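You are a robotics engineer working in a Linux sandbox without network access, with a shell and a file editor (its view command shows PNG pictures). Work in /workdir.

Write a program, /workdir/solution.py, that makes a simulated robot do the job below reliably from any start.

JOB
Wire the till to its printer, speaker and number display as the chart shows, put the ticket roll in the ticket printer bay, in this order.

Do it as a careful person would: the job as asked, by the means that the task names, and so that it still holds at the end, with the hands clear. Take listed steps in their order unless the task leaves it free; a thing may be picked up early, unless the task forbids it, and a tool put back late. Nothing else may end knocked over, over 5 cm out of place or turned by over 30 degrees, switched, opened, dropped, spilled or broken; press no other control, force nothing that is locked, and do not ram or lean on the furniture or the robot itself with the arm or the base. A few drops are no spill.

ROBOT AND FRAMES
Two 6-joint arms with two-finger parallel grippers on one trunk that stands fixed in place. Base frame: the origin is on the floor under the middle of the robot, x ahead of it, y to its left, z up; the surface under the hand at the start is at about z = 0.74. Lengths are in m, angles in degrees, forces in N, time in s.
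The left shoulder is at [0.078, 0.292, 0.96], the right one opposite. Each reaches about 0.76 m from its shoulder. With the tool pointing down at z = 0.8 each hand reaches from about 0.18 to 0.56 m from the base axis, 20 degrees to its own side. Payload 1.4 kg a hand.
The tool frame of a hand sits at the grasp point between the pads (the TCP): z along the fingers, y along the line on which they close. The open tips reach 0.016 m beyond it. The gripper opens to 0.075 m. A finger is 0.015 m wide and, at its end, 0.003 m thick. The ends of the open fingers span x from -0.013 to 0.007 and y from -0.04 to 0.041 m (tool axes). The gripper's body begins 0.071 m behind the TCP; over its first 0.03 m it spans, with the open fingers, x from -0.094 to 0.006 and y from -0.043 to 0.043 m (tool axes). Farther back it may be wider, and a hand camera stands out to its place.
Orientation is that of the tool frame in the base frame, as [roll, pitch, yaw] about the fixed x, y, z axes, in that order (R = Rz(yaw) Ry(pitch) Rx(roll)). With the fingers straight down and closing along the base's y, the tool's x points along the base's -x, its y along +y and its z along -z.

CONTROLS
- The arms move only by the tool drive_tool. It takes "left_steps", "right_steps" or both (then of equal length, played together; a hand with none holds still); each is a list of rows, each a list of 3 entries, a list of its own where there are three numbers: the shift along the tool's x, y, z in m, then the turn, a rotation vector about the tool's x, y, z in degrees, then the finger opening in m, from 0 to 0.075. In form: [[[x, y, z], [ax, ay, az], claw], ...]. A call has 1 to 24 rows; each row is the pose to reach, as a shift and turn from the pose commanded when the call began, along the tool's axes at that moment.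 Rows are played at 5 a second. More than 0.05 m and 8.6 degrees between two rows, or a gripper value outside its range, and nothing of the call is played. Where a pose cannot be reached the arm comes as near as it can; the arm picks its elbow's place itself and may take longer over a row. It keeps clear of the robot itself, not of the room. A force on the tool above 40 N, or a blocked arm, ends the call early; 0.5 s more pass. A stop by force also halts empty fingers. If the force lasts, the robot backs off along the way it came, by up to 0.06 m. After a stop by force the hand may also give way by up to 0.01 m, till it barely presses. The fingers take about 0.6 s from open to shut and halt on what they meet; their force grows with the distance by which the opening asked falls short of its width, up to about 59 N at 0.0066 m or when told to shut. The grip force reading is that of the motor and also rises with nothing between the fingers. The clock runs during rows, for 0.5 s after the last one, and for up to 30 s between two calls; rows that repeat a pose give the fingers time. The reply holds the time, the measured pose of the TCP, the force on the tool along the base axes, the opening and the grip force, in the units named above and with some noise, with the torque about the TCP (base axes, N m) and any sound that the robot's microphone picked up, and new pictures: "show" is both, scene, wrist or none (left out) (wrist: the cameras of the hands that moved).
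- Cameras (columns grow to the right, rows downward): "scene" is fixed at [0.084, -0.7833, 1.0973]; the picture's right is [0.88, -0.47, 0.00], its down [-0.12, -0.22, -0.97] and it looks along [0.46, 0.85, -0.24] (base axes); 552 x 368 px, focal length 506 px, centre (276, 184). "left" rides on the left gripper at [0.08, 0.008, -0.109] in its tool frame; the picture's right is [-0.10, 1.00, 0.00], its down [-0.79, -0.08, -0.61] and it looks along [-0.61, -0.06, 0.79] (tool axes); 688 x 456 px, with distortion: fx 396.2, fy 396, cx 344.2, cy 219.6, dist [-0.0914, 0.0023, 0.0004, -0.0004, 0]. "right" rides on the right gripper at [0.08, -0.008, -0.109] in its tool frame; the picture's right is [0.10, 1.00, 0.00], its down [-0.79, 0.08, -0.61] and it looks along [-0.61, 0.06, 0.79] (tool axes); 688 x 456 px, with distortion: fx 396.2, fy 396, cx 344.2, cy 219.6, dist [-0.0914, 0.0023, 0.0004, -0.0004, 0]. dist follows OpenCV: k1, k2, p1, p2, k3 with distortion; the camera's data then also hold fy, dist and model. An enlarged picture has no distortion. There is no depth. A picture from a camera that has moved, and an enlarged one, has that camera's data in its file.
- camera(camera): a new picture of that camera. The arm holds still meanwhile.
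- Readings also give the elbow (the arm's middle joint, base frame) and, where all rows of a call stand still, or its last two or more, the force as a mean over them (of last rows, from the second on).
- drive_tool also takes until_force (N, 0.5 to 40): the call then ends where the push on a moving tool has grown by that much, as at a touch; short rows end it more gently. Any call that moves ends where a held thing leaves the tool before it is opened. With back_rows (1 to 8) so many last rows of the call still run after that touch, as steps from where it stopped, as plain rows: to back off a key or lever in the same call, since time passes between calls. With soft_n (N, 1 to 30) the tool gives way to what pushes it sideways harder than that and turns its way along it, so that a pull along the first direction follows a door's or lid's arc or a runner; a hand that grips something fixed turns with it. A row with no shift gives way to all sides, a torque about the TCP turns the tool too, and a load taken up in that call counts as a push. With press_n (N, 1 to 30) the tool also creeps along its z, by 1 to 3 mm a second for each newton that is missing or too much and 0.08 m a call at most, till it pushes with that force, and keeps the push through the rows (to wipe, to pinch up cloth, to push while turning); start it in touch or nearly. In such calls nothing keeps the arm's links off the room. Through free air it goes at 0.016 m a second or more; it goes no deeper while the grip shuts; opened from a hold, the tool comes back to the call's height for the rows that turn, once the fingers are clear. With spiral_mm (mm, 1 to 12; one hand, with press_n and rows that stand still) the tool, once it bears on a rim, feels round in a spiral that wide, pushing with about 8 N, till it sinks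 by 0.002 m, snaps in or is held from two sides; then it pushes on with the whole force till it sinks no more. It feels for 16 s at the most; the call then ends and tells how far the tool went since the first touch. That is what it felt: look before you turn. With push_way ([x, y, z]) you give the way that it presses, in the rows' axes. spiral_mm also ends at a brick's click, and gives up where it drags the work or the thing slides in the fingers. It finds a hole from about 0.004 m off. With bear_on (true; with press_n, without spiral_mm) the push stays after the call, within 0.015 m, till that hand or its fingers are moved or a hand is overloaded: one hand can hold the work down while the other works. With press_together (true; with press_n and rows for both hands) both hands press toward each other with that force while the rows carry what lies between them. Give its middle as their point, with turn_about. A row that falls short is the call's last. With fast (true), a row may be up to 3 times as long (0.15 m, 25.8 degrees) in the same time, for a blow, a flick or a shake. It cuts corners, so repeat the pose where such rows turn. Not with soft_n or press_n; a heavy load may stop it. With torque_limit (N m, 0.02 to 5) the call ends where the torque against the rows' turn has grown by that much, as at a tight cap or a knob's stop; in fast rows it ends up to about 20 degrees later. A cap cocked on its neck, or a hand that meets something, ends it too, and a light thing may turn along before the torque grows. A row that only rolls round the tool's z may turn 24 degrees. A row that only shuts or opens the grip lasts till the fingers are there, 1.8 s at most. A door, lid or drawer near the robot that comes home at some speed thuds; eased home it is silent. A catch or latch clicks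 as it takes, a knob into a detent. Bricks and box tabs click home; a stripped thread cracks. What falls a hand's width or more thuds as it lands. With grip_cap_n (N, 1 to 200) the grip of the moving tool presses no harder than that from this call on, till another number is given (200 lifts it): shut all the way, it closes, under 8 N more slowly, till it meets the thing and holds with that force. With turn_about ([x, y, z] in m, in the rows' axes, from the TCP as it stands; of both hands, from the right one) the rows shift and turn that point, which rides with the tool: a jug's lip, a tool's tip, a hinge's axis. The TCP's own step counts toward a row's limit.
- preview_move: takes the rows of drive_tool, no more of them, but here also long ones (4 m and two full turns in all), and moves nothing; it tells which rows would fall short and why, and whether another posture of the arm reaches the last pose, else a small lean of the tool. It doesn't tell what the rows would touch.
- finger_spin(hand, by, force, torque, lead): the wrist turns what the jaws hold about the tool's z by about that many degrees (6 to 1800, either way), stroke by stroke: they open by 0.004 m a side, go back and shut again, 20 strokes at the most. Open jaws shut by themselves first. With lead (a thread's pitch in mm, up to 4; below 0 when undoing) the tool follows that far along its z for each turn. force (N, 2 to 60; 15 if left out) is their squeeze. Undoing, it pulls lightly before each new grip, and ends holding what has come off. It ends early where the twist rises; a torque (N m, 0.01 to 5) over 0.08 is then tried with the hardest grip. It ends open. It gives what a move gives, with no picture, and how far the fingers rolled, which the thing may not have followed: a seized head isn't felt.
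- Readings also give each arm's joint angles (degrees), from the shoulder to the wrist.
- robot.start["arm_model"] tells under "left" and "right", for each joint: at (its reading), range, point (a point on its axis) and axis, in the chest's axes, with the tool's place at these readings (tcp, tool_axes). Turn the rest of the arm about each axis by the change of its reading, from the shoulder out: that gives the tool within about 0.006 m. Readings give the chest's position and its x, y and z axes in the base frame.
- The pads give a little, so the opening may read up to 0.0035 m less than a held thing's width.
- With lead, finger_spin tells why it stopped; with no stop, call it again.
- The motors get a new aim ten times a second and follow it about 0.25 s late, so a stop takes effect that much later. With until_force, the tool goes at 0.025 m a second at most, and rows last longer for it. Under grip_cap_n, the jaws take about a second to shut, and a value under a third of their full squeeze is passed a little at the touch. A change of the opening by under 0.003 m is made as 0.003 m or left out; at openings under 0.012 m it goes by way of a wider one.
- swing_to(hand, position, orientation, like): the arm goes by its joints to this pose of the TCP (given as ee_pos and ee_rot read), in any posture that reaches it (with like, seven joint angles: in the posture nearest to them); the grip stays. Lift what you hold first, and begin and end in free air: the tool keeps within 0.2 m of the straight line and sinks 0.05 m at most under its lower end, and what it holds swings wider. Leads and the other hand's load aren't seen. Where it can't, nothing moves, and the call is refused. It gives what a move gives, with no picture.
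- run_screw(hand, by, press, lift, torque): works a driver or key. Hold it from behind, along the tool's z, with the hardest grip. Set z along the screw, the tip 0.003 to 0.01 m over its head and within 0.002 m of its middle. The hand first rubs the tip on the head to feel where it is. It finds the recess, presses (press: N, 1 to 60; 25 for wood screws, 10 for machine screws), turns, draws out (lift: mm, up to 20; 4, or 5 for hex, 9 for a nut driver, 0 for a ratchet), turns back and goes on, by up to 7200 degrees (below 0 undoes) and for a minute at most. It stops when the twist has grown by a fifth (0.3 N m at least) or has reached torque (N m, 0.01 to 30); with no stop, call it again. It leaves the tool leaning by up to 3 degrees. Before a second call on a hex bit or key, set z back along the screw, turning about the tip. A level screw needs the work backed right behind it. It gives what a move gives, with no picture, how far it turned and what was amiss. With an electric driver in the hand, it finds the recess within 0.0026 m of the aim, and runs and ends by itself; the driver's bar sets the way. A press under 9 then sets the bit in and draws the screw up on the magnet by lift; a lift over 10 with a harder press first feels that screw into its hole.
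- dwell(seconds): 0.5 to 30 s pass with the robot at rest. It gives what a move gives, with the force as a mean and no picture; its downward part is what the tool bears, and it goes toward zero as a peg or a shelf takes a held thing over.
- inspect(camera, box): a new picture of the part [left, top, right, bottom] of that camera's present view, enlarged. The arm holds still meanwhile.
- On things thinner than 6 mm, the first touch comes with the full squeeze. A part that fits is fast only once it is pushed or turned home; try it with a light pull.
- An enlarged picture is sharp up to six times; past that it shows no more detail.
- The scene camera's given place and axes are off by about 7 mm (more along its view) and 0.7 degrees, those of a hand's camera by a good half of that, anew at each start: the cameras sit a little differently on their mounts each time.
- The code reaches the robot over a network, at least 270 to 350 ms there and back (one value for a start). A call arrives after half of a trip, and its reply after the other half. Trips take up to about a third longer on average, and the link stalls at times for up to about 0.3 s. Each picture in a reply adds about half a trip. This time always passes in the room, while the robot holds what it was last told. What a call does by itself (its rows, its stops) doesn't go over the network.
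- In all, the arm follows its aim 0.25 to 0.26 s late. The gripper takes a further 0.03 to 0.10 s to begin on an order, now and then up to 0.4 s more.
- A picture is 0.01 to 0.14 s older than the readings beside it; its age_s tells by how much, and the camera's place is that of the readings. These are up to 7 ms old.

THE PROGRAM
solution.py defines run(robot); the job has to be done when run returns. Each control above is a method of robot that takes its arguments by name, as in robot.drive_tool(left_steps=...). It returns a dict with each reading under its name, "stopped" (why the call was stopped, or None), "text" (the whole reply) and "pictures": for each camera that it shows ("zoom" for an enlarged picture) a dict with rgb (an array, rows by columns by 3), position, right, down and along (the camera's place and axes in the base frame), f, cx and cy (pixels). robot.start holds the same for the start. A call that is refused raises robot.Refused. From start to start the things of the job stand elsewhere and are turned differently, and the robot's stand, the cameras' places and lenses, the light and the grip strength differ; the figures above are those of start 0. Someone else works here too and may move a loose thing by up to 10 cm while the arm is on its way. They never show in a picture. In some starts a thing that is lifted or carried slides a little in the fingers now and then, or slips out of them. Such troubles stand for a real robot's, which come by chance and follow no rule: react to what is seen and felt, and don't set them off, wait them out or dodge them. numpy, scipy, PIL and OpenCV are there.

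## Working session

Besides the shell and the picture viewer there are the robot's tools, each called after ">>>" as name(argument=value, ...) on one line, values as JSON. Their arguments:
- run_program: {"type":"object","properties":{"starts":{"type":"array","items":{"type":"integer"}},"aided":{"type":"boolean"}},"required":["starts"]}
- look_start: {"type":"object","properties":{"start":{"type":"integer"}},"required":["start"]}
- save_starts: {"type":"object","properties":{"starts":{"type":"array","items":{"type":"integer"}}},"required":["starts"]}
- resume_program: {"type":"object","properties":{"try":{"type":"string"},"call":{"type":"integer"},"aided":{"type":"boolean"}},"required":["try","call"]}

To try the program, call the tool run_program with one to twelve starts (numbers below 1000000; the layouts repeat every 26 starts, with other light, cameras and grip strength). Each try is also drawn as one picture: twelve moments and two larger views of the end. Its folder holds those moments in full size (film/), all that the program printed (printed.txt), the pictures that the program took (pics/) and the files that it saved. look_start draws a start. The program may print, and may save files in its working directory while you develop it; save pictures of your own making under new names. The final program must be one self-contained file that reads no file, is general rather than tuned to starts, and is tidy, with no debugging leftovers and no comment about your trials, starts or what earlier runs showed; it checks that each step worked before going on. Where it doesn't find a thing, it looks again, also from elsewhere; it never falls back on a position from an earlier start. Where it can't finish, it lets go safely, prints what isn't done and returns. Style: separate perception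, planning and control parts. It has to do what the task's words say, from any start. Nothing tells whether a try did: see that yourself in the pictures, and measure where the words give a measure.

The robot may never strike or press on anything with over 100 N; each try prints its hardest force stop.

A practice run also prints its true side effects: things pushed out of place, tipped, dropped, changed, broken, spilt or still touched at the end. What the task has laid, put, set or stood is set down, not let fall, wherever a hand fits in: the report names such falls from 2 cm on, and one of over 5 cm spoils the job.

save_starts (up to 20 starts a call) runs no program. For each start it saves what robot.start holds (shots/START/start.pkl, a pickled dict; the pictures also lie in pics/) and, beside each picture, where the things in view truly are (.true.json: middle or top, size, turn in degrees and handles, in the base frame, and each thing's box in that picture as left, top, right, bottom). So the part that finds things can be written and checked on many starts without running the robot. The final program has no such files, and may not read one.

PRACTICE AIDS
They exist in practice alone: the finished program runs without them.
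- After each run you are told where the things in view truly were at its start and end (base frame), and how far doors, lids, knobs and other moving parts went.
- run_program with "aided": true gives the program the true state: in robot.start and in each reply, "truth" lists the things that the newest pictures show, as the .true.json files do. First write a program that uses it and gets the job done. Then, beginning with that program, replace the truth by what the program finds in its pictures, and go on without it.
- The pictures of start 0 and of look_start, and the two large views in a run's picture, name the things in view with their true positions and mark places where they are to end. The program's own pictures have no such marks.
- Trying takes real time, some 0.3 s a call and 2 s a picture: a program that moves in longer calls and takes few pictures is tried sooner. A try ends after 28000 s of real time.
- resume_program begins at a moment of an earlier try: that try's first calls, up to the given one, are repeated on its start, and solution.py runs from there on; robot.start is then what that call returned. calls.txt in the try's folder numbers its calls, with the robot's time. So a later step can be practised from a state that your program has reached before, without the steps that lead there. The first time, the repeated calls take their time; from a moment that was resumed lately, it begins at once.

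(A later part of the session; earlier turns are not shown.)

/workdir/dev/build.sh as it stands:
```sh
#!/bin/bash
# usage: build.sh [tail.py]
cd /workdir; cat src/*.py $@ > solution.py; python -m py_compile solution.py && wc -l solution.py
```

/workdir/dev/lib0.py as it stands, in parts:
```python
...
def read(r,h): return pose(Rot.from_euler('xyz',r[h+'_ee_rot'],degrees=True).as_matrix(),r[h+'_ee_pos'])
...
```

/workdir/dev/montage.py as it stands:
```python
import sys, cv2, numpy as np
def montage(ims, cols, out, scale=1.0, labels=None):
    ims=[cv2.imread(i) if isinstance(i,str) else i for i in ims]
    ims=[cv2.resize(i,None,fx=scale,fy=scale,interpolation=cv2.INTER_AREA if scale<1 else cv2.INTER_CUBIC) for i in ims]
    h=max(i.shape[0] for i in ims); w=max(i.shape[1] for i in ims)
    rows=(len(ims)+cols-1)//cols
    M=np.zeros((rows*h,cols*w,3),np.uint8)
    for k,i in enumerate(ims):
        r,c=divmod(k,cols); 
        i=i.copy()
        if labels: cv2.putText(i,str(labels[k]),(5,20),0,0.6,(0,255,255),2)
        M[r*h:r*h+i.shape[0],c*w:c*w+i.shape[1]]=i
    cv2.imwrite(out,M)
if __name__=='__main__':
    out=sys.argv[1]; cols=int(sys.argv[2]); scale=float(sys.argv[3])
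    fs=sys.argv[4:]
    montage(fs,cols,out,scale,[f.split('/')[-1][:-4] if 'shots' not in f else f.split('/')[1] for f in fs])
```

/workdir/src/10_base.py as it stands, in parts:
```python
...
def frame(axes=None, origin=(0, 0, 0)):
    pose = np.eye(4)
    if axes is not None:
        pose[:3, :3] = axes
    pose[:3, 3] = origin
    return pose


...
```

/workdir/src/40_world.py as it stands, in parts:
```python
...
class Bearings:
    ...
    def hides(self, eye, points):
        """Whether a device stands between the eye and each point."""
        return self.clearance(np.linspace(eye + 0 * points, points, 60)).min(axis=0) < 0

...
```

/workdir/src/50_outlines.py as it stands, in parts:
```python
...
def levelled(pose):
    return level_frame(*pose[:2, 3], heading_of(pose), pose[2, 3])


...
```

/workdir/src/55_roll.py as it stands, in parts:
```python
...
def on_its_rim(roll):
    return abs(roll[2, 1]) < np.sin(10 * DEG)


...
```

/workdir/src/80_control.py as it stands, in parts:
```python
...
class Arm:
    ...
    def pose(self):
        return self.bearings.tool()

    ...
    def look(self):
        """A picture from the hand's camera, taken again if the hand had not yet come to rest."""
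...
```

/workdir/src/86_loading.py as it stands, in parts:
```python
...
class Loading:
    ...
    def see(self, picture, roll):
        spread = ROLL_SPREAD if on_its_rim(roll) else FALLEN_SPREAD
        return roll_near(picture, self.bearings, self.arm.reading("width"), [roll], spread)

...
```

```bash
cd /workdir; cat src/86_loading.py; cat src/90_job.py
```

```text
# ======================================================================================
# Control: loading the roll
# ======================================================================================

class Loading:
    """One hand's work on the ticket roll."""

    def __init__(self, arm):
        self.arm, self.planner, self.bearings = arm, arm.planner, arm.bearings
        self.held = None

    def holding(self):
        span = ROLL_WIDTH if abs(self.held[1, 1]) > 0.7 else 2 * ROLL_RADIUS
        return self.arm.opening == 0 and -5 * MM < self.arm.reading("width") - span < 2 * MM

    def see(self, picture, roll):
        spread = ROLL_SPREAD if on_its_rim(roll) else FALLEN_SPREAD
        return roll_near(picture, self.bearings, self.arm.reading("width"), [roll], spread)

    def free_grip(self, roll, grips):
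        """The first of the grips that the hand has a way to, or None."""
        return next((g for g in grips if self.arm.way_to(nudged(roll @ g, BACK_OFF), then=[roll @ g])), None)

    def pick(self, roll, grip):
        """Closes in on the roll by sight, grips it and lifts it so high that it clears its holder even if it slides."""
        arm = self.arm
        arm.go(nudged(roll @ grip, BACK_OFF))
        for look, share in enumerate((0.4, 0.0, 0.0)):
            seen = self.see(arm.look(), roll)
            if seen is not None:
                roll = levelled(seen) if on_its_rim(roll) else frame(roll[:3, :3], seen[:3, 3])
            elif look == 0:
                raise Trouble("the roll is not before the fingers")
            if apart(arm.pose, roll @ grip) < 2.5 * MM:
                break
            arm.follow([nudged(roll @ grip, share * BACK_OFF)], 0.02)
        self.held = inverse(squared(grip))
        self.held[::2, 3] = carry(inverse(arm.pose), roll[:3, 3])[::2]
        arm.set_fingers(0.0)
        if not self.holding():
            raise Trouble("the fingers did not close on the roll")
        self.planner.bench.roll, arm.cargo = None, carry(self.held, ROLL_RIMS)
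        lifts = [shifted(arm.pose, height * UP) for height in (0.06, 0.045, 0.03)]
        arm.follow([next(filter(self.planner.reaches, lifts), lifts[-1])], 0.01)

    def release(self):
        self.arm.set_fingers(OPEN)
        self.held, self.arm.cargo = None, np.zeros((0, 3))
        if self.arm.pose[2, 3] < TABLE_Z + 0.19:
            self.arm.follow([shifted(nudged(self.arm.pose, 0.6 * BACK_OFF), 0.015 * UP)], 0.015)

    def spots_for(self, grip):
        """Poses in which the hand can stand the roll with this grip, and then take it by its sides."""
        return (spot for spot in self.planner.roll_spots()
                if self.planner.can_take_roll(spot @ grip) and self.planner.roll_grips(spot, side_grip))

    def stand_aside(self):
        """Stands the held roll on the table."""
        arm = self.arm
        for spot in self.spots_for(inverse(self.held)):
            pose = spot @ inverse(self.held)
            if arm.way_to(shifted(pose, HOVER * UP), then=[pose]):
                arm.go(shifted(pose, HOVER * UP), 0.025)
                arm.ease_down(shifted(pose, -2 * MM * UP))
                self.release()
                self.planner.bench.roll = spot
                return
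        raise Trouble("there is no place to stand the roll")

    def restand(self, roll, lean):
        """Takes the roll by its girth and stands it in a better place. Tells whether there was a way to."""
        for spin in range(0, 360, 20) if abs(roll[2, 1]) > 0.9 else [0]:
            pose = nudged(roll, (0, 0, 0, 0, spin * DEG, 0))
            grips = self.planner.roll_grips(pose, girth_grip, lean)
            grip = self.free_grip(pose, (g for g in grips if next(self.spots_for(squared(g)), None) is not None))
            if grip is not None:
                self.pick(pose, grip)
                self.stand_aside()
                return True
        return False

    def sight(self):
        """Looks at the roll in the fingers, and at what shows of the printer's labels past it."""
        arm = self.arm
        picture = arm.look()
        if not self.holding():
            raise Trouble("the roll has left the fingers")
        self.bearings.read_bay(picture)
        middle = held_roll(picture, self.bearings, arm.reading("width"), self.held[:3, 3])
        if middle is not None:
            self.held[:3, 3] = middle
            arm.cargo = carry(self.held, ROLL_RIMS)

    def hand_at(self, tilt, place):
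        """The hand's pose with the roll at this place in the frame of its seat."""
        return self.bearings.seat() @ frame(tool_axes(0, tilt), place) @ frame(None, -self.held[:3, 3])

    def place(self):
        """Where the roll is in the frame of its seat."""
        return carry(inverse(self.bearings.seat()) @ self.arm.pose, self.held[:3, 3])

    def line_up(self, tilt, side):
        """Holds the roll just over the bay, so far to the left of its middle."""
        for _ in range(3):
            self.arm.follow([self.hand_at(tilt, (0, side, OVER_BAY))], 0.015)
            self.sight()
            if np.linalg.norm(self.place()[:2] - (0, side)) < 1.5 * MM:
                return

    def bring_over(self):
        """Carries the roll to the bay from beside the printer, clear of its lead. Gives the hand's tilt there."""
        for side, tilt in itertools.product((0.13, 0.09, 0.0), self.planner.loading_tilts()):
            beside, *onward = (self.hand_at(tilt, (0, *at)) for at in ((side, OVER_BAY), (0, OVER_BAY), (0, 0)))
            corners = self.arm.way_to(beside, then=onward)
            if corners:
                self.arm.follow(corners, 0.018)
                self.sight()
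                self.arm.follow([self.hand_at(tilt, (0, side, OVER_BAY))], 0.015)
                return tilt
        raise Trouble(f"the {self.arm.hand} hand cannot reach the bay")

    def lower(self, tilt):
        """Sets the roll down in the bay, trying to either side if it meets a wall."""
        arm, inside = self.arm, BAY_DEPTH - 0.012
        for side in np.array([0, 0, 3.5, -3.5, 7, -7]) * MM:
            self.line_up(tilt, side)
            arm.follow([self.hand_at(tilt, (0, side, inside))], 0.006)
            if self.place()[2] < inside + 4.5 * MM:
                arm.follow([self.hand_at(tilt, (0, side, -2 * MM))], 0.005)
                if self.place()[2] < 5 * MM:
                    self.planner.bench.roll = self.bearings.seat()
                    return self.release()
        raise Trouble("the roll does not go down into the bay")

    def load(self, roll):
        """Puts the roll in the bay, or else where it can be taken better. In a tight place the hand leans aside."""
        self.arm.set_fingers(OPEN)
        for lean in np.array([0, 12, -12, 22, -22]) * DEG:
            grip = self.free_grip(roll, self.planner.roll_grips(roll, side_grip, lean))
            if grip is not None:
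                self.pick(roll, grip)
                return self.lower(self.bring_over())
            if self.restand(roll, lean):
                return None
        raise Trouble(f"the {self.arm.hand} hand cannot take the roll")

    def let_go(self):
        """After trouble: stands the roll on the table if it is still held, and lifts the hand."""
        if self.held is not None and self.holding():
            self.arm.follow([shifted(self.arm.pose, UP * max(OVER_BAY - self.place()[2], 0))], 0.015)
            self.stand_aside()
        else:
            self.release()


# ======================================================================================
# The job
# ======================================================================================

def if_possible(action):
    """Does something that the job can go on without."""
    try:
        action()
    except Trouble as trouble:
        print(f"Going on, though {trouble}.")


class Job:
    """Shares the work out between the arms, checks each step and tries again where it has not worked."""

    def __init__(self, robot):
        row = find_row([Picture(data) for data in robot.start["pictures"].values()])
        self.bench, self.setbacks = Bench(), Counter()
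        self.arms = [Arm(robot, hand, row, self.bench) for hand in HANDS]

    def use(self, arm):
        """Readies an arm for work: it learns what the other has seen, and the other makes room."""
        for other in self.arms:
            if other is not arm:
                arm.bearings.learn_from(other.bearings)
                if_possible(other.park)
        return arm

    def arm_for(self, port):
        """The arm to plug into a port: the one that faces it best, till it has failed there a few times."""
        def demerit(arm):
            socket = arm.bearings.socket(port)
            skew = abs(wrapped(heading_of(socket) - arm.planner.azimuth(socket[:3, 3])))
            return not any(arm.planner.plugging_tilts(port)), self.setbacks[arm, port] // 3, skew

        return min(self.arms, key=demerit)

    def find_ends(self, ports):
        """As many loose ends of a lead as it has empty ports, or those that can be found."""
        lead, ends = ports[0].lead, []
        places = ((0.14, 0), (0.24, 0), (0.06, 0), (0.14, 0.15), (0.14, -0.15), (0.32, 0.1), (0.32, -0.1))
        for (back, side), port in itertools.product(places, ports):
            arm = self.use(self.arm_for(port))
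            ends += arm.survey(lead, carry(arm.bearings.socket(port), (-back, side, -SOCKET_V * MM)), 0.33)
            ends.sort(key=lambda end: end.plug is None)
            ends = [end for i, end in enumerate(ends)
                    if all(np.linalg.norm(end.middle - other.middle) > 0.05 for other in ends[:i])]
            if len(ends) >= len(ports):
                break
        if not ends:
            raise Hopeless(f"no loose {lead.colour} plug is to be seen")
        return ends[:len(ports)]

    def pair_up(self, ports, ends):
        """The port to fill next and its loose end, such that the lead's ends move apart and do not cross."""
        def distance(port, end):
            return np.linalg.norm(self.arms[0].bearings.socket(port)[:3, 3] - end.middle)

        if len(ends) < 2:
            return min(ports, key=lambda port: distance(port, ends[0])), ends[0]
        ends = min(ends, ends[::-1], key=lambda two: np.hypot(*map(distance, ports, two)))
        first = int(distance(ports[1], ends[0]) > distance(ports[0], ends[1]))
        return ports[first], ends[first]

    def wire(self, lead):
        """Plugs in both ends of a lead, and looks at them. Tells whether both are home."""
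        ports = Port("till", lead), Port(lead.device, lead)
        unconfirmed = list(ports)
        while unconfirmed and all(sum(self.setbacks[arm, port] for arm in self.arms) < 12 for port in ports):
            empty = [port for port in ports if port not in self.bench.filled]
            port, work = (empty or unconfirmed)[0], None
            try:
                port, end = self.pair_up(empty, self.find_ends(empty)) if empty else (port, None)
                work = Plugging(self.use(self.arm_for(port)), port)
                if empty:
                    work.plug_in(end)
                    print(f"Plugged {port}.")
                    unconfirmed = list(ports)
                else:
                    work.confirm()
                    unconfirmed.remove(port)
            except Trouble as trouble:
                print(f"Trying again, as {trouble}.")
                self.setbacks[self.arm_for(port), port] += 3 if isinstance(trouble, Hopeless) else 1
                if work:
                    if_possible(work.let_go)
        return not unconfirmed

    def roll_arm(self):
        return min(self.arms, key=lambda arm: (not any(arm.planner.loading_tilts()), arm.hand != "left"))

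    def find_roll(self):
        """Looks for the roll, first where it was last known to be, and notes its pose."""
        arm, bench = self.use(self.roll_arm()), self.bench
        seat, lumps = arm.bearings.seat(), []
        last = [] if bench.holder is None else [arm.pose if bench.roll is None else bench.roll, seat]
        views = [((*pose[:2, 3], min(pose[2, 3], seat[2, 3])), 0.25) for pose in last]
        views += [(carry(arm.bearings.device("printer"), (-back, side, ROLL_RADIUS)), 0.34)
                  for side in (0.14, -0.1, 0.3, -0.35) for back in (0.08, -0.02, 0.18, 0.28, -0.18)]
        while views:
            target, distance = views.pop(0)
            picture = arm.look_at(np.array(target), distance)
            if picture is None:
                continue
            for finder in (roll_on_table, roll_on_printer):
                roll = finder(picture, arm.bearings)
                if roll is not None:
                    bench.clutter = {lead: lead_points(picture, lead) for lead in LEADS}
                    bench.roll, bench.holder = roll, bench.holder if last else roll
                    return roll
            for lump in lumps_on_table(picture, whiteness(picture, arm.bearings), arm.bearings):
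                if all(np.linalg.norm(lump - other) > 0.06 for other in lumps):
                    lumps.append(lump)
                    views.insert(0, (lump, 0.25))
        raise Hopeless("the roll is not to be seen")

    def load_roll(self):
        """Puts the roll in the bay, and looks at it. Tells whether it stands there."""
        setbacks = 0
        while setbacks < 12:
            work = Loading(self.roll_arm())
            try:
                if "printer" not in self.use(work.arm).bearings.studied:
                    work.arm.study(Port("printer", LEADS[0]))
                roll = self.find_roll()
                if is_seated(roll, work.bearings):
                    return True
                setbacks += 1
                work.load(roll)
            except Trouble as trouble:
                print(f"Trying again, as {trouble}.")
                setbacks += 3 if isinstance(trouble, Hopeless) else 1
                if_possible(work.let_go)
        return False


def run(robot):
    """Does the steps in their order, then goes through them once more to see that each still holds."""
    job = Job(robot)
    steps = [(f"wiring the till to the {lead.device}", partial(job.wire, lead)) for lead in LEADS]
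    steps.append(("putting the roll in the bay", job.load_roll))
    if_possible(job.find_roll)
    undone = [name for name, _ in itertools.dropwhile(lambda step: step[1](), steps)]
    undone = undone or [name for name, step in steps if not step()]
    for arm in job.arms:
        if_possible(arm.park)
    print(f"Not done: {', '.join(undone)}." if undone else "The job is done.")
```

```bash
cd /workdir; for s in 19 5 11; do echo == $s; grep -v '^ *$' runs/047_start$s/printed.txt | cut -c1-170 | grep -iE 'trying|going|done|drop|roll' | head -30; done; cat dev/dbg.sh; cat dev/x_drop2.py
```

```text
== 19
[28] DROP at 0.077
[28] Trying again, as dropped.
[39] Trying again, as the roll is not before the fingers.
[39] Going on, though the left arm cannot reach.
[47] Trying again, as the roll is not before the fingers.
[47] Going on, though the left arm cannot reach.
[54] Trying again, as the roll is not before the fingers.
[62] Trying again, as the roll is not before the fingers.
[70] Trying again, as the roll is not before the fingers.
[73] Not done: putting the roll in the bay.
== 5
[28] DROP at 0.057
[28] Trying again, as dropped.
[42] Trying again, as the left hand cannot take the roll.
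[48] Trying again, as the left hand cannot take the roll.
[63] Trying again, as the left arm did not get there: stopped in row 3 (left hand): the force on the tool passed its limit at 40 N (the readings are from after the stop);
[63] Going on, though the left arm cannot reach.
[73] Trying again, as the left hand cannot take the roll.
[82] Trying again, as the left hand cannot take the roll.
[84] Not done: putting the roll in the bay.
== 11
[28] DROP at 0.085
[28] Trying again, as dropped.
[33] Trying again, as the left hand cannot take the roll.
[36] Trying again, as the left hand cannot take the roll.
[40] Trying again, as the left hand cannot take the roll.
[44] Trying again, as the left hand cannot take the roll.
[48] Trying again, as the left hand cannot take the roll.
[51] Not done: putting the roll in the bay.
#!/bin/bash
# dbg.sh run from to
awk -v a=$2 -v b=$3 -F'[][]' '$2>=a && $2<=b' /workdir/runs/$1/debug.txt | grep -v "  pic " | cut -c1-${4:-170}

import random
_D={'left':1}
@hook(Job,'wire')
def _(f,s,lead): return True
@hook(Loading,'line_up')
def _(f,s,tilt,side):
    if _D['left']:
        _D['left']=0;y=random.SystemRandom().uniform(0.055,0.115);a=s.arm
        a.follow([s.hand_at(tilt,(0,y,OVER_BAY))],0.015);a.set_fingers(0.06)
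        print('DROP at %.3f'%y)
        raise Trouble('dropped')
    return f(s,tilt,side)
```

```bash
cd /workdir; cat src/55_roll.py; cat src/70_planning.py
```

```text
# ======================================================================================
# Perception: the ticket roll
# ======================================================================================

STANDING_Z = TABLE_Z + ROLL_RADIUS + 3 * MM
# How far the roll may be from the pose in which it is sought: three shifts and three turns.
ROLL_SPREAD = np.array([0.02, 0.02, 3 * MM, 2 * DEG, 0.01 * DEG, 25 * DEG])
FALLEN_SPREAD = np.array([0.01, 0.01, 0.01, 10 * DEG, 0.01 * DEG, 10 * DEG])
HELD_ROLL_SPREAD = np.array([6 * MM, 0.5 * MM, 6 * MM, 0.3 * DEG, 0.01 * DEG, 0.3 * DEG])


def whiteness(picture, bearings):
    """Each pixel's weakest colour, as a multiple of that of the table."""
    rgb = cv2.GaussianBlur(picture.rgb, (0, 0), 0.7) + 1
    pixels = np.mgrid[0:picture.size[0]:16, 0:picture.size[1] // 3:8].reshape(2, -1).T
    points = picture.on_level(pixels, TABLE_Z)
    bare = (box_distance(carry(inverse(bearings.device("printer")), points), TABLE_TOP) < 0) \
        & ~bearings.hides(picture.pose[:3, 3], points)
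    columns, rows = (pixels[bare] if bare.sum() > 40 else pixels).T
    return (rgb / np.median(rgb[rows, columns], axis=0)).min(axis=2)


def roll_outline(picture, pose):
    """Points and normals along the roll's edges: its outline, and the rim and core of the side that shows."""
    eye = carry(inverse(pose), picture.pose[:3, 3])
    points, normals = hull_outline(ROLL_RIMS, eye, 0.0, 2 * MM)
    if abs(eye[1]) - ROLL_WIDTH / 2 < 0.2 * np.linalg.norm(eye):
        return points, normals
    side = np.array([0, np.sign(eye[1]), 0])
    ring = np.insert(disc_outline(0, 0, 2, 72), 1, 0, axis=1)
    rim, core = ring[ring @ unit(eye * (1, 0, 1)) > 0.35], ring[::4]
    on_side = np.vstack([rim * ROLL_RADIUS, core * ROLL_CORE]) + side * ROLL_WIDTH / 2
    along = np.cross(np.vstack([rim, core]), side)
    across = unit(np.cross(along, on_side - eye))
    across *= -np.sign(np.sum(across * np.vstack([rim, core]), axis=1))[:, None]
    return np.vstack([points, on_side]), np.vstack([normals, across])


def place_roll(picture, white, pose):
    """Shifts the roll on its level to where its edges best meet the picture's. Gives that pose and a score."""
    points, normals = roll_outline(picture, pose)
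    shifts = np.array(list(itertools.product(*[np.arange(-24, 25, 3) * MM] * 2, [0])))
    inner, outer = (picture.sample(white, picture.pixels(carry(pose, points + normals * step) + shifts[:, None]))
                    for step in (-2 * MM, 2 * MM))
    scores = np.clip((inner - outer) / 0.25, -0.5, 1).mean(axis=1)
    return shifted(pose, shifts[scores.argmax()]), scores.max()


def bright_edges(picture, white, pixels, ways, reach):
    offsets, clear, inner, _ = seek_edges(picture, white, pixels, ways, reach, 0.1)
    return offsets, clear & (inner > 0.6)


def any_edges(picture, white, pixels, ways, reach):
    """Edges with the brighter side on either hand, as in the hand's shadow the roll can be the darker."""
    (down, falls, high, low), (up, rises, top, bottom) = (
        seek_edges(picture, sign * np.log(white), pixels, ways, reach, 0.09) for sign in (1, -1))
    falls &= ~rises | (high - low > 0.5 * (top - bottom))
    return np.where(falls, down, up), falls | rises


def roll_frame(middle, heading, lean=0.0):
    """The frame of a roll whose axis leans so far from the level."""
    return frame(turn(UP * heading) @ turn([lean, 0, 0]), middle)


def on_its_rim(roll):
    return abs(roll[2, 1]) < np.sin(10 * DEG)


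def upright(roll):
    """The same roll, its frame spun so that z is uppermost, and levelled if it stands on its rim."""
    lean = 0.0 if on_its_rim(roll) else np.arcsin(np.clip(roll[2, 1], -1, 1))
    return roll_frame(roll[:3, 3], np.arctan2(-roll[0, 1], roll[1, 1]), lean)


def white_lumps(picture, white, level):
    """The middles of the white patches that, at this height, would be about as large as the roll."""
    mask = ndimage.binary_fill_holes(white > 1.25)
    inside = cv2.distanceTransform(np.pad(mask, 1).astype(np.uint8), cv2.DIST_L2, 5)[1:-1, 1:-1]
    labels, count = ndimage.label((inside > 8) & (inside > 0.85 * ndimage.maximum_filter(inside, 31)))
    for row, column in ndimage.center_of_mass(inside, labels, np.arange(1, count + 1)):
        middle = picture.on_level((column, row), level)
        depth = (middle - picture.pose[:3, 3]) @ picture.pose[:3, 2]
        if 0.012 < inside[int(row), int(column)] * depth / picture.focal[0] < 0.04 and depth < 0.65:
            yield middle


def likely_rolls(picture, white, poses, count):
    places = sorted((place_roll(picture, white, pose) for pose in poses), key=lambda place: -place[1])
    return [pose for pose, score in places[:count] if score > 0.3]


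def lumps_on_table(picture, white, bearings):
    """The middles of what might be the roll on the table: white things that bear no keys or print."""
    to_printer, eye = inverse(bearings.device("printer")), picture.pose[:3, 3]
    roughness = np.abs(np.log(white / cv2.GaussianBlur(white, (0, 0), 2)))
    patch = np.mgrid[-14:15:2, -14:15:2, :1].T[0] * MM
    return [middle for middle in white_lumps(picture, white, STANDING_Z)
            if box_distance(carry(to_printer, middle), TABLE_TOP) < 0.05 and not bearings.hides(eye, middle)
            and np.median(picture.sample(roughness, picture.pixels(middle + patch))) < 0.017]


def roll_on_table(picture, bearings):
    """The pose of the roll where it stands on its rim, on the table or its holder, or lies on its side; or None."""
    def fit(pose, spread):
        return fit_outline(picture, partial(roll_outline, picture), partial(bright_edges, picture, white), pose,
                           spread, np.geomspace(4 * MM, 1.2 * MM, 5))

    white, fits = whiteness(picture, bearings), []
    for middle in lumps_on_table(picture, white, bearings):
        standing = [roll_frame(middle, heading) for heading in np.arange(0, 180, 12) * DEG]
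        lying = [roll_frame(middle - 0.008 * UP, 0, np.pi / 2)]
        fits += [fit(pose, ROLL_SPREAD) for pose in likely_rolls(picture, white, standing, 3)]
        fits += [fit(pose, FALLEN_SPREAD) for pose in likely_rolls(picture, white, lying, 1)]
    fits = [(pose, share) for pose, share in fits
            if share > 0.66 and abs(pose[2, 3] - STANDING_Z) < 0.035 and apart(pose, picture.pose) < 0.5]
    return upright(max(fits, key=lambda fit: fit[1])[0]) if fits else None


def roll_near(picture, bearings, opening, guesses, spread):
    """The roll's pose if it is seen close to one of these, else None. It may be partly hidden."""
    eye, to_tool = picture.pose[:3, 3], inverse(bearings.tool())

    def outline(placed):
        points, normals = roll_outline(picture, placed)
        spots = carry(placed, points)
        free = (picture.holds(picture.pixels(spots), margin=4) & ~bearings.hides(eye, spots)
                & past_fingers(carry(to_tool, spots), carry(to_tool, eye), opening, 0.0))
        return (points[free], normals[free]) if free.sum() > 30 else (points, normals)

    edges = partial(any_edges, picture, whiteness(picture, bearings))
    fits = [fit_outline(picture, outline, edges, guess, spread, np.geomspace(reach, 1.2 * MM, 5))
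            for guess in guesses for reach in (8 * MM, 4 * MM)]
    pose, share = max(fits, key=lambda fit: fit[1], default=(None, 0))
    return pose if share > 0.62 else None


def held_roll(picture, bearings, opening, middle):
    """The middle of the roll in the fingers, in the tool frame, sought round the last known one; or None."""
    tool = bearings.tool()
    for slides in ([(0, 0, 0)], itertools.product((-9, 0, 9), [0], (-6, 3, 12, 21))):
        guesses = [tool @ frame(None, middle + np.multiply(slide, MM)) for slide in slides]
        roll = roll_near(picture, bearings, opening, guesses, HELD_ROLL_SPREAD)
        if roll is not None:
            return carry(inverse(tool), roll[:3, 3]) * (1, 0, 1)
    return None


def roll_on_printer(picture, bearings):
    """The pose of the roll where it has come to rest in the bay or on the printer, however it lies; or None."""
    white, seat, guesses = whiteness(picture, bearings), bearings.seat(), []
    for middle in white_lumps(picture, white, seat[2, 3] + 0.012):
        if np.linalg.norm(middle - seat[:3, 3]) < 0.07:
            turns = itertools.product(np.arange(0, 360, 20) * DEG, np.array([0, 25, 50, 80]) * DEG)
            guesses += [seat, *likely_rolls(picture, white, [roll_frame(middle, *each) for each in turns], 5)]
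    roll = roll_near(picture, bearings, OPEN, guesses, FALLEN_SPREAD)
    return None if roll is None else upright(roll)


def is_seated(roll, bearings):
    """Whether a roll in this pose stands on its rim in the bay."""
    seat = bearings.seat()
    return apart(roll, seat) < 0.012 and abs(roll[:3, 1] @ seat[:3, 1]) > np.cos(13 * DEG)


# ======================================================================================
# Planning
# ======================================================================================

PLUG_OPENING = 0.034
# Heights at which the hand waits over its grip and the roll over its seat, and the step back from the roll.
HOVER, OVER_BAY = 0.04, BAY_DEPTH + 0.012
BACK_OFF = np.array([0, 0, -0.05, 0, 0, 0])


@lru_cache(maxsize=None)
def hand_points(opening):
    """Points on the outside of the fingers, the gripper, the wrist and the camera, in the tool frame."""
    corners = np.array(FINGER_PROFILE)
    profile = np.vstack([np.linspace(a, b, 4, endpoint=False) for a, b in zip(corners, corners[1:])])
    thickness = np.interp(profile[:, 1], (-0.05, 0.016), (0.03, 0.003))
    fingers = [np.c_[profile[:, 0], side * (opening / 2 + outer * thickness), profile[:, 1]]
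               for side in (-1, 1) for outer in (0, 1)]
    blocks = [np.array(list(itertools.product(*[np.linspace(*box[i:i + 2], 4) for i in (0, 2, 4)])))
              for box in HAND_BLOCKS]
    return np.vstack(fingers + blocks)


def plug_grip(tilt):
    """The hand in the frame of a plug that it holds by the back of the body, the fingertips low on its sides."""
    axes = tool_axes(0, tilt)
    tip = finger_end(1, 0)[:4] @ axes.T
    nose = np.interp(tilt, (0, 45 * DEG), (10 * MM, 15.5 * MM))
    return frame(axes, (-nose - tip[:, 0].max(), 0, -3.3 * MM - tip[:, 2].min()))


def lead_grip(tilt):
    """The hand in a frame on a lying cable, with the fingertips on the table."""
    axes = tool_axes(0, tilt)
    tip = finger_end(1, 0)[:4] @ axes.T
    return frame(axes, (-tip[:, 0].mean(), 0, -2.5 * MM - tip[:, 2].min()))


def side_grip(tilt):
    """The hand in the frame of the roll, which it holds by the flat sides, just short of the core."""
    return frame(tool_axes(0, tilt)) @ frame(None, (-1 * MM, 0, -21 * MM))


def girth_grip(tilt):
    """The hand in the frame of the roll, which it holds across its girth."""
    return frame(tool_axes(np.pi / 2, tilt), (0, -0.01 * np.sin(tilt), 0)) @ frame(None, (4 * MM, 0, -3 * MM))


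def squared(grip):
    """A grip on the roll as it is once the pads have turned the roll to lie flat between them."""
    closing = grip[:3, 1]
    square = unit(closing * ((0, 1, 0) if abs(closing[1]) > 0.7 else (1, 0, 1)))
    return frame(turn(np.cross(closing, square))) @ grip


def from_both_ends(kind, middle=np.zeros(3)):
    """Grips of a kind at several tilts, then the same turned round about a point."""
    grips = [kind(tilt * DEG) for tilt in (15, 0, 30, -15, 45)]
    return grips + [frame(turn(UP * np.pi), 2 * middle) @ grip for grip in grips]


def best_first(choices):
    """The things of (cost, thing) pairs, the cheapest first."""
    return [thing for _, thing in sorted(choices, key=lambda choice: choice[0])]


def between(start, end, stride=0.04, swing=7.5 * DEG):
    """Poses in even steps from start (left out) to end."""
    step = gap(start, end)
    count = int(max(np.linalg.norm(step[:3]) / stride, np.linalg.norm(step[3:]) / swing)) + 1
    return [nudged(start, step * k / count) for k in range(1, count + 1)]


def through(start, corners, stride=0.04, swing=7.5 * DEG):
    return [pose for a, b in zip([start, *corners], corners) for pose in between(a, b, stride, swing)]


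@dataclass
class Bench:
    """What both hands know of the table: the filled ports, points on the leads, the roll and its holder."""
    filled: set = field(default_factory=set)
    clutter: dict = field(default_factory=dict)
    roll: np.ndarray = None
    holder: np.ndarray = None

    def lead_points(self, but=None):
        return np.vstack([np.full((1, 3), 9.0), *(points for lead, points in self.clutter.items() if lead != but)])


class Planner:
    """Judges poses and finds ways for one hand."""

    def __init__(self, bearings, bench):
        self.bearings, self.kinematics, self.bench = bearings, bearings.kinematics, bench

    def room(self, points):
        """Distance of the points from the devices and from the other things that stand about."""
        others = [box_distance(carry(inverse(self.bearings.socket(port)), points), port.lead.box)
                  for port in self.bench.filled]
        if self.bench.roll is not None:
            others.append(roll_distance(carry(inverse(self.bench.roll), points)))
        return np.min([self.bearings.clearance(points), *others])

    def hand_room(self, pose, opening):
        return self.room(carry(pose, hand_points(round(opening, 3))))

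    def joints(self, pose, near=None):
        """The joint readings that bring the hand truly to the pose, or None."""
        errors = self.bearings.joint_errors()
        near = self.bearings.joints if near is None else near
        joints = self.kinematics.solve(inverse(self.bearings.slip) @ pose, near + errors)
        if joints is None or self.kinematics.room(joints - errors) < 0.5 * DEG:
            return None
        return joints - errors

    def azimuth(self, point):
        """The heading from the shoulder to a point."""
        return np.arctan2(*(point[:2] - self.kinematics.points[0, :2])[::-1])

    def reaches(self, pose):
        """Whether the arm gets to the pose with some room left in each joint."""
        seed = np.r_[self.azimuth(pose[:3, 3]) * self.kinematics.axes[0, 2], np.radians([30, 100, 20, 90, 0])]
        joints = self.joints(pose, seed)
        return joints is not None and self.kinematics.room(joints) > 3 * DEG and joints[2] > 25 * DEG

    def path(self, poses):
        """The joint readings as the arm goes through the poses, or None if it cannot."""
        path = [self.bearings.joints]
        for pose in poses:
            path.append(self.joints(pose, path[-1]))
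            if path[-1] is None or np.abs(path[-1] - path[-2]).max() > 40 * DEG:
                return None
        return path[1:]

    def routes(self, goal, outside):
        """Corner poses of free ways to the goal for a hand with these outside points, the shortest first."""
        start = self.bearings.tool()

        def margins(pose):
            points = carry(pose, outside)
            return np.array([self.room(points), points[:, 2].min() - TABLE_Z])

        if margins(goal)[0] <= 0:
            return
        needed = np.minimum(0.02, np.minimum(margins(start), margins(goal)) - 2 * MM)
        back, low = -self.bearings.device("till")[:3, 0], min(start[2, 3], goal[2, 3])
        detours = itertools.product((0.0, 0.03, 0.06, 0.1, 0.16, 0.22), (0.0, 0.03, 0.07, -0.05, -0.1))
        for lift, retreat in sorted(detours, key=np.linalg.norm):
            vias = [shifted(end, back * retreat + UP * max(low + lift - end[2, 3], 0)) for end in (start, goal)]
            corners = [via for via, end in zip(vias, (start, goal)) if not np.allclose(via, end)] + [goal]
            if all((margins(pose) > needed).all() for pose in through(start, corners, 0.015)) \
                    and self.path(through(start, corners)):
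                yield corners

    def views(self, target, distance, headings=()):
        """Poses that show a point in the part of the picture that the fingers leave free."""
        row = heading_of(self.bearings.device("till"))
        for tilt, heading in itertools.product((10, -8, 25, -22, 38), (*headings, row, self.azimuth(target))):
            axes = tool_axes(heading, tilt * DEG)
            pose = frame(axes, target - axes @ (CAMERA_AT + distance * FREE_SIGHT))
            if self.hand_room(pose, OPEN) > 0.02 and self.reaches(pose) \
                    and not self.bearings.hides(carry(pose, CAMERA_AT), target):
                yield pose

    def face_views(self, port, back, height, tilt, side=0.0):
        """Poses that show a socket's label between the open fingers."""
        foot = self.bearings.socket(port) @ frame(None, (0, side, 0))
        foot[2, 3] = TABLE_Z
        for more, swing, nearer in itertools.product((0, 18 * DEG), (0, 25, -25, 45, -45), (0, 0.03)):
            pose = foot @ frame(turn(UP * swing * DEG)) @ frame(tool_axes(0, tilt + more), (nearer - back, 0, height))
            if self.hand_room(pose, OPEN) > 0.012 and self.reaches(pose):
                yield pose

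    def plugging_tilts(self, port):
        """The tilts with which the hand can bring a plug right home in the port, the handiest first."""
        socket = self.bearings.socket(port)
        for tilt in np.array([44, 40, 36, 48, 52]) * DEG:
            home = socket @ plug_grip(tilt)
            if self.hand_room(home, port.lead.width) > 8 * MM and self.reaches(home) \
                    and self.reaches(shifted(home, -0.035 * socket[:3, 0])):
                yield tilt

    def can_grasp(self, pose):
        return (self.hand_room(pose, PLUG_OPENING) > 8 * MM and self.reaches(pose)
                and self.reaches(shifted(pose, HOVER * UP)))

    def can_take_roll(self, pose):
        return (carry(pose, hand_points(OPEN))[:, 2].min() > TABLE_Z + 6 * MM and self.hand_room(pose, OPEN) > 4 * MM
                and self.reaches(pose) and self.reaches(nudged(pose, BACK_OFF)))

    def roll_grips(self, roll, kind, lean=0.0):
        """Grips of a kind on the roll, leaning to one finger's side; those with room and an easy posture first."""
        grips = []
        for half_turn, tilt in itertools.product((0, np.pi), np.array([20, 5, 35, -10, 50, 55, 60, -25]) * DEG):
            grip = frame(turn(UP * half_turn)) @ kind(tilt)
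            grip = frame(turn(lean * np.cross(roll[2, :3], grip[:3, 1]))) @ grip
            pose = roll @ grip
            if self.can_take_roll(pose):
                skew = wrapped(np.arctan2(-pose[0, 1], pose[1, 1]) - self.azimuth(roll[:3, 3]))
                grips.append((abs(skew) + abs(tilt - 20 * DEG) - 100 * min(self.hand_room(pose, OPEN), 0.015), grip))
        return best_first(grips)

    def roll_spots(self):
        """Poses in which to stand the roll on a free part of the table, the freest first."""
        printer, spots = self.bearings.device("printer"), []
        for back, side in itertools.product((0.1, 0.15, 0.2), (0.06, 0.11, 0.16, 0.21)):
            place = carry(printer, (-back, side, ROLL_RADIUS))
            free = min(np.linalg.norm((self.bench.lead_points() - place)[:, :2], axis=1).min(),
                       np.linalg.norm(self.bench.holder[:3, 3] - place) - 0.04)
            reach = np.linalg.norm((place - self.kinematics.points[0])[:2])
            for skew in np.array([0, 40, -40, 65, -65, 90, -90, 180, 140, -140, 115, -115]) * DEG:
                spot = level_frame(*place[:2], self.azimuth(place) + skew, place[2])
                spots.append((abs(np.sin(skew)) + 15 * abs(reach - 0.4) - 100 * min(free, 0.055), spot))
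        return best_first(spots)

    def loading_tilts(self):
        """The tilts with which the hand can lower the roll into the bay."""
        for tilt in np.array([25, 35, 45, 55, 62]) * DEG:
            pose = self.bearings.seat() @ side_grip(tilt)
            if self.reaches(pose) and self.reaches(shifted(pose, (OVER_BAY + 0.005) * UP)):
                yield tilt

    def staging_spots(self, port, tail):
        """Poses in which to lay a plug before its port, with so much cable running straight back from it.

        Those straight ahead and clear of the other leads come first. None draws the cable taut.
        """
        lead, socket = port.lead, self.bearings.socket(port)
        socket[2, 3] = TABLE_Z + lead.height / 2
        anchors = [carry(self.bearings.socket(other), (-lead.length - 0.02, 0, 0))
                   for other in self.bench.filled if other.lead == lead]
        others, box, spots = self.bench.lead_points(but=lead), (lead.box[0] - 0.03, *lead.box[1:]), []
        for back, side, swing in itertools.product((0.07, 0.1, 0.13, 0.17), (0, 0.03, -0.03, 0.06, -0.06),
                                                   (0, 30, -30, 70, -70)):
            spot = socket @ frame(turn(UP * swing * DEG), (-back, side, 0))
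            spans = [np.linalg.norm(carry(spot, (-lead.length - tail, 0, 0)) - anchor) for anchor in anchors]
            if sum(spans) + tail + 0.035 < lead.cable:
                free = box_distance(carry(inverse(spot), others), box).min()
                spots.append((back + abs(side) + abs(swing) / 200 - 12 * min(free, 0.02), spot))
        return best_first(spots)

    def cable_holds(self, lead, course):
        """The places of a cable's course that lie clear of the other leads, the best to draw it by first."""
        others = self.bench.lead_points(but=lead)
        holds = [(np.linalg.norm(others - place[:3, 3], axis=1).min(), distance, place) for distance, place in course]
        return best_first((distance - 4 * min(free, 0.03), (distance, place)) for free, distance, place in holds
                          if free > 0.016)

    def parkings(self):
        """Poses high up beside the shoulder, out of the other arm's way."""
        shoulder = self.kinematics.points[0]
        for height, swing, reach in itertools.product((0.25, 0.21), (25, 45, 10), (0.28, 0.34)):
            heading = np.sign(shoulder[1]) * swing * DEG
            pose = frame(tool_axes(heading, 15 * DEG), carry(level_frame(*shoulder[:2], heading), (reach, 0, height)))
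            if self.reaches(pose):
                yield pose
```

```bash
cd /workdir; dev/dbg.sh 047_start19 28 47 200 | head -60; cat dev/mv.sh; ls runs/047_start19 runs/047_start19/pics | head -70 | tr '\n' ' '
```

```text
[28]    ! ['heard: thud'] None
[28] >>> DROP at 0.077
[28] >>> Trying again, as dropped.
[33]   roll_on_table ('(571,391,770.7,h0)', 'lean 0', array([ -3.1,  79.9, -78.3])) [68. 68. 68. 27.] [([0.581, 0.388, 0.769], 90.0, 6)]
[34] ROLL PICK (571,391,770.7,h0) lean 0 girth tilt 5
[39]   roll near (568,387,776.7,h2) [-3.  -4.7  6.   5.3 -0.   1.8] [31.8 31. ] [([0.569, 0.388, 0.769], 88.0, 8)]
[39] >>> Trying again, as the roll is not before the fingers.
[39] >>> Going on, though the left arm cannot reach.
[43]   roll_on_table ('(563,389,770.4,h-2)', 'lean 0', array([-10.9,  77.3, -78.6])) [100.  81.  79.  22.] [([0.569, 0.388, 0.769], 88.0, 8)]
[44] ROLL PICK (563,389,770.4,h-2) lean 0 girth tilt 5
[47]   roll near (561,391,769.2,h-1) [-2.4  1.7 -1.2  2.   0.   1.4] [30.3 30.8] [([0.569, 0.388, 0.769], 88.0, 8)]
[47] >>> Trying again, as the roll is not before the fingers.
[47] >>> Going on, though the left arm cannot reach.
#!/bin/bash
# mv.sh run cols scale n1 n2 ...
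r=$1;c=$2;s=$3;shift 3; python /workdir/dev/montage.py /workdir/dev/m0.png $c $s $(printf "/workdir/runs/$r/v%04d.jpg " $@)
runs/047_start19: calls.txt debug.txt film film.png log.pkl pics printed.txt solution.py v0000.jpg v0003.jpg v0006.jpg v0009.jpg v0012.jpg v0016.jpg v0018.jpg v0020.jpg v0025.jpg v0033.jpg v0039.jpg v0043.jpg v0047.jpg v0050.jpg v0054.jpg v0058.jpg v0062.jpg v0066.jpg v0070.jpg  runs/047_start19/pics: 000_left.json 000_left.png 000_right.json 000_right.png 000_scene.json 000_scene.png 004_left.json 004_left.png 007_left.json 007_left.png 011_left.json 011_left.png 015_left.json 015_left.png 020_left.json 020_left.png 022_left.json 022_left.png 025_left.json 025_left.png 031_left.json 031_left.png 041_left.json 041_left.png 046_left.json 046_left.png 048_left.json 048_left.png 049_left.json 049_left.png 053_left.json 053_left.png 054_left.json 054_left.png 059_left.json 059_left.png 063_left.json 063_left.png 068_left.json 068_left.png 
```

```bash
cd /workdir; dev/mv.sh 047_start19 2 0.9 33 39 43 47; sed -n 28,50p runs/047_start19/calls.txt | cut -c1-200
```

```text
28 44.4 s drive_tool
29 46.0 s drive_tool
30 47.6 s drive_tool
31 48.1 s preview_move
32 49.5 s drive_tool
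33 50.5 s drive_tool
34 52.0 s preview_move
35 52.4 s preview_move
36 56.5 s drive_tool
37 57.5 s drive_tool
38 58.7 s drive_tool
39 59.8 s drive_tool
40 60.8 s preview_move
41 64.9 s drive_tool
42 66.0 s drive_tool
43 67.1 s drive_tool
44 68.6 s preview_move
45 69.0 s preview_move
46 73.1 s drive_tool
47 74.1 s drive_tool
48 75.1 s preview_move
49 79.5 s drive_tool
50 80.5 s drive_tool
```

View /workdir/dev/m0.png

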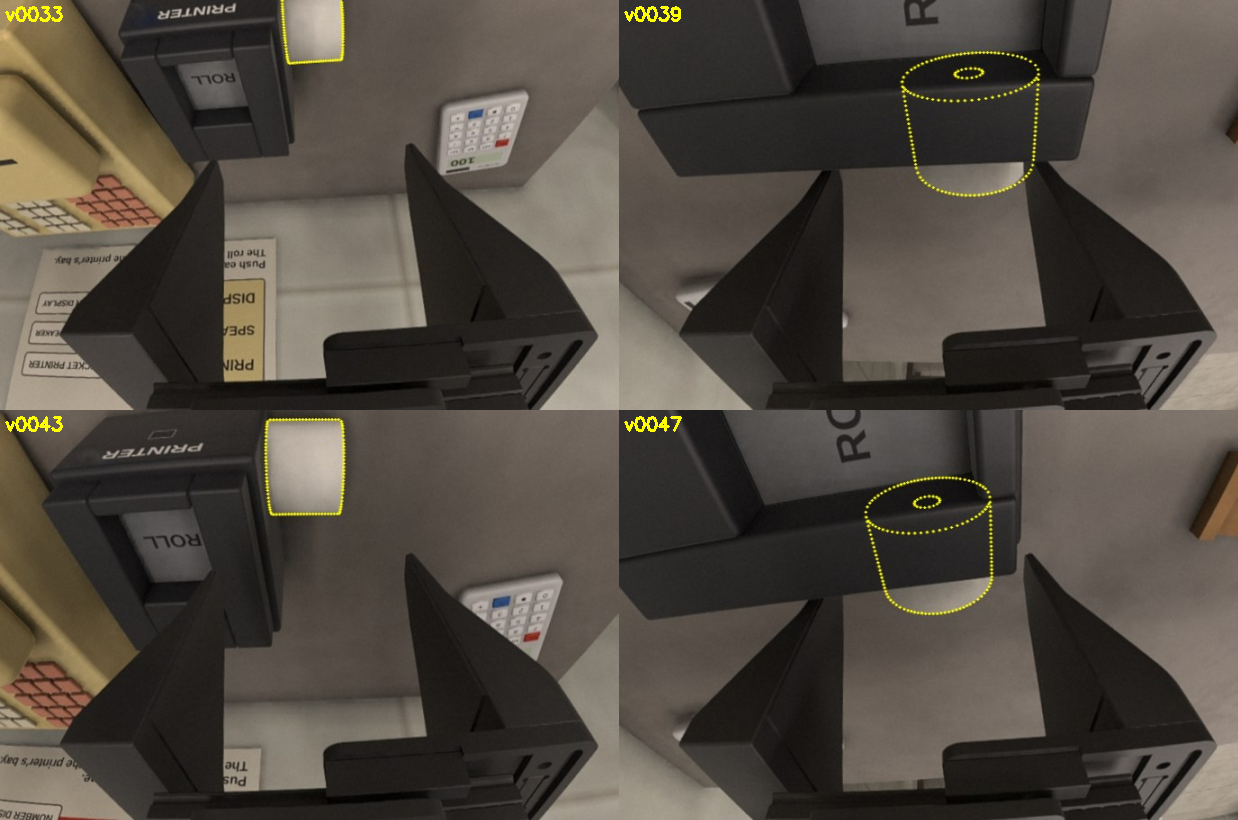

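```bash
cd /workdir; cat dev/ed.py; python - <<'E'
exec(open('dev/ed.py').read())
p='src/86_loading.py'
s=open(p).read()
old='''            seen = self.see(arm.look(), roll)
            if seen is not None:
                roll = levelled(seen) if on_its_rim(roll) else frame(roll[:3, :3], seen[:3, 3])
            elif look == 0:
'''
new='''            picture = arm.look()
            seen = self.see(picture, roll)
            if seen is not None:
                roll = levelled(seen) if on_its_rim(roll) else frame(roll[:3, :3], seen[:3, 3])
            elif look == 0 and not self.bearings.hides(picture.pose[:3, 3], roll[:3, 3]):
'''
assert s.count(old)==1
open(p,'w').write(s.replace(old,new))
E
dev/build.sh dev/logger.py dev/x_drop2.py
```

```text
def sub(f,a,b,n=1):
    f='/workdir/src/'+f if '/' not in f else f
    s=open(f).read(); assert s.count(a)>=1,(f,a); assert n==0 or s.count(a)==1,('multi',f,a); open(f,'w').write(s.replace(a,b))
def cut(f,a,b,new):
    "replace from a up to (not incl.) b; b=None: to end"
    f='/workdir/src/'+f if '/' not in f else f
    s=open(f).read(); assert s.count(a)==1,(f,a,s.count(a)); i=s.index(a); j=len(s) if b is None else s.index(b,i+1)
    open(f,'w').write(s[:i]+new+s[j:])
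2506 solution.py
```

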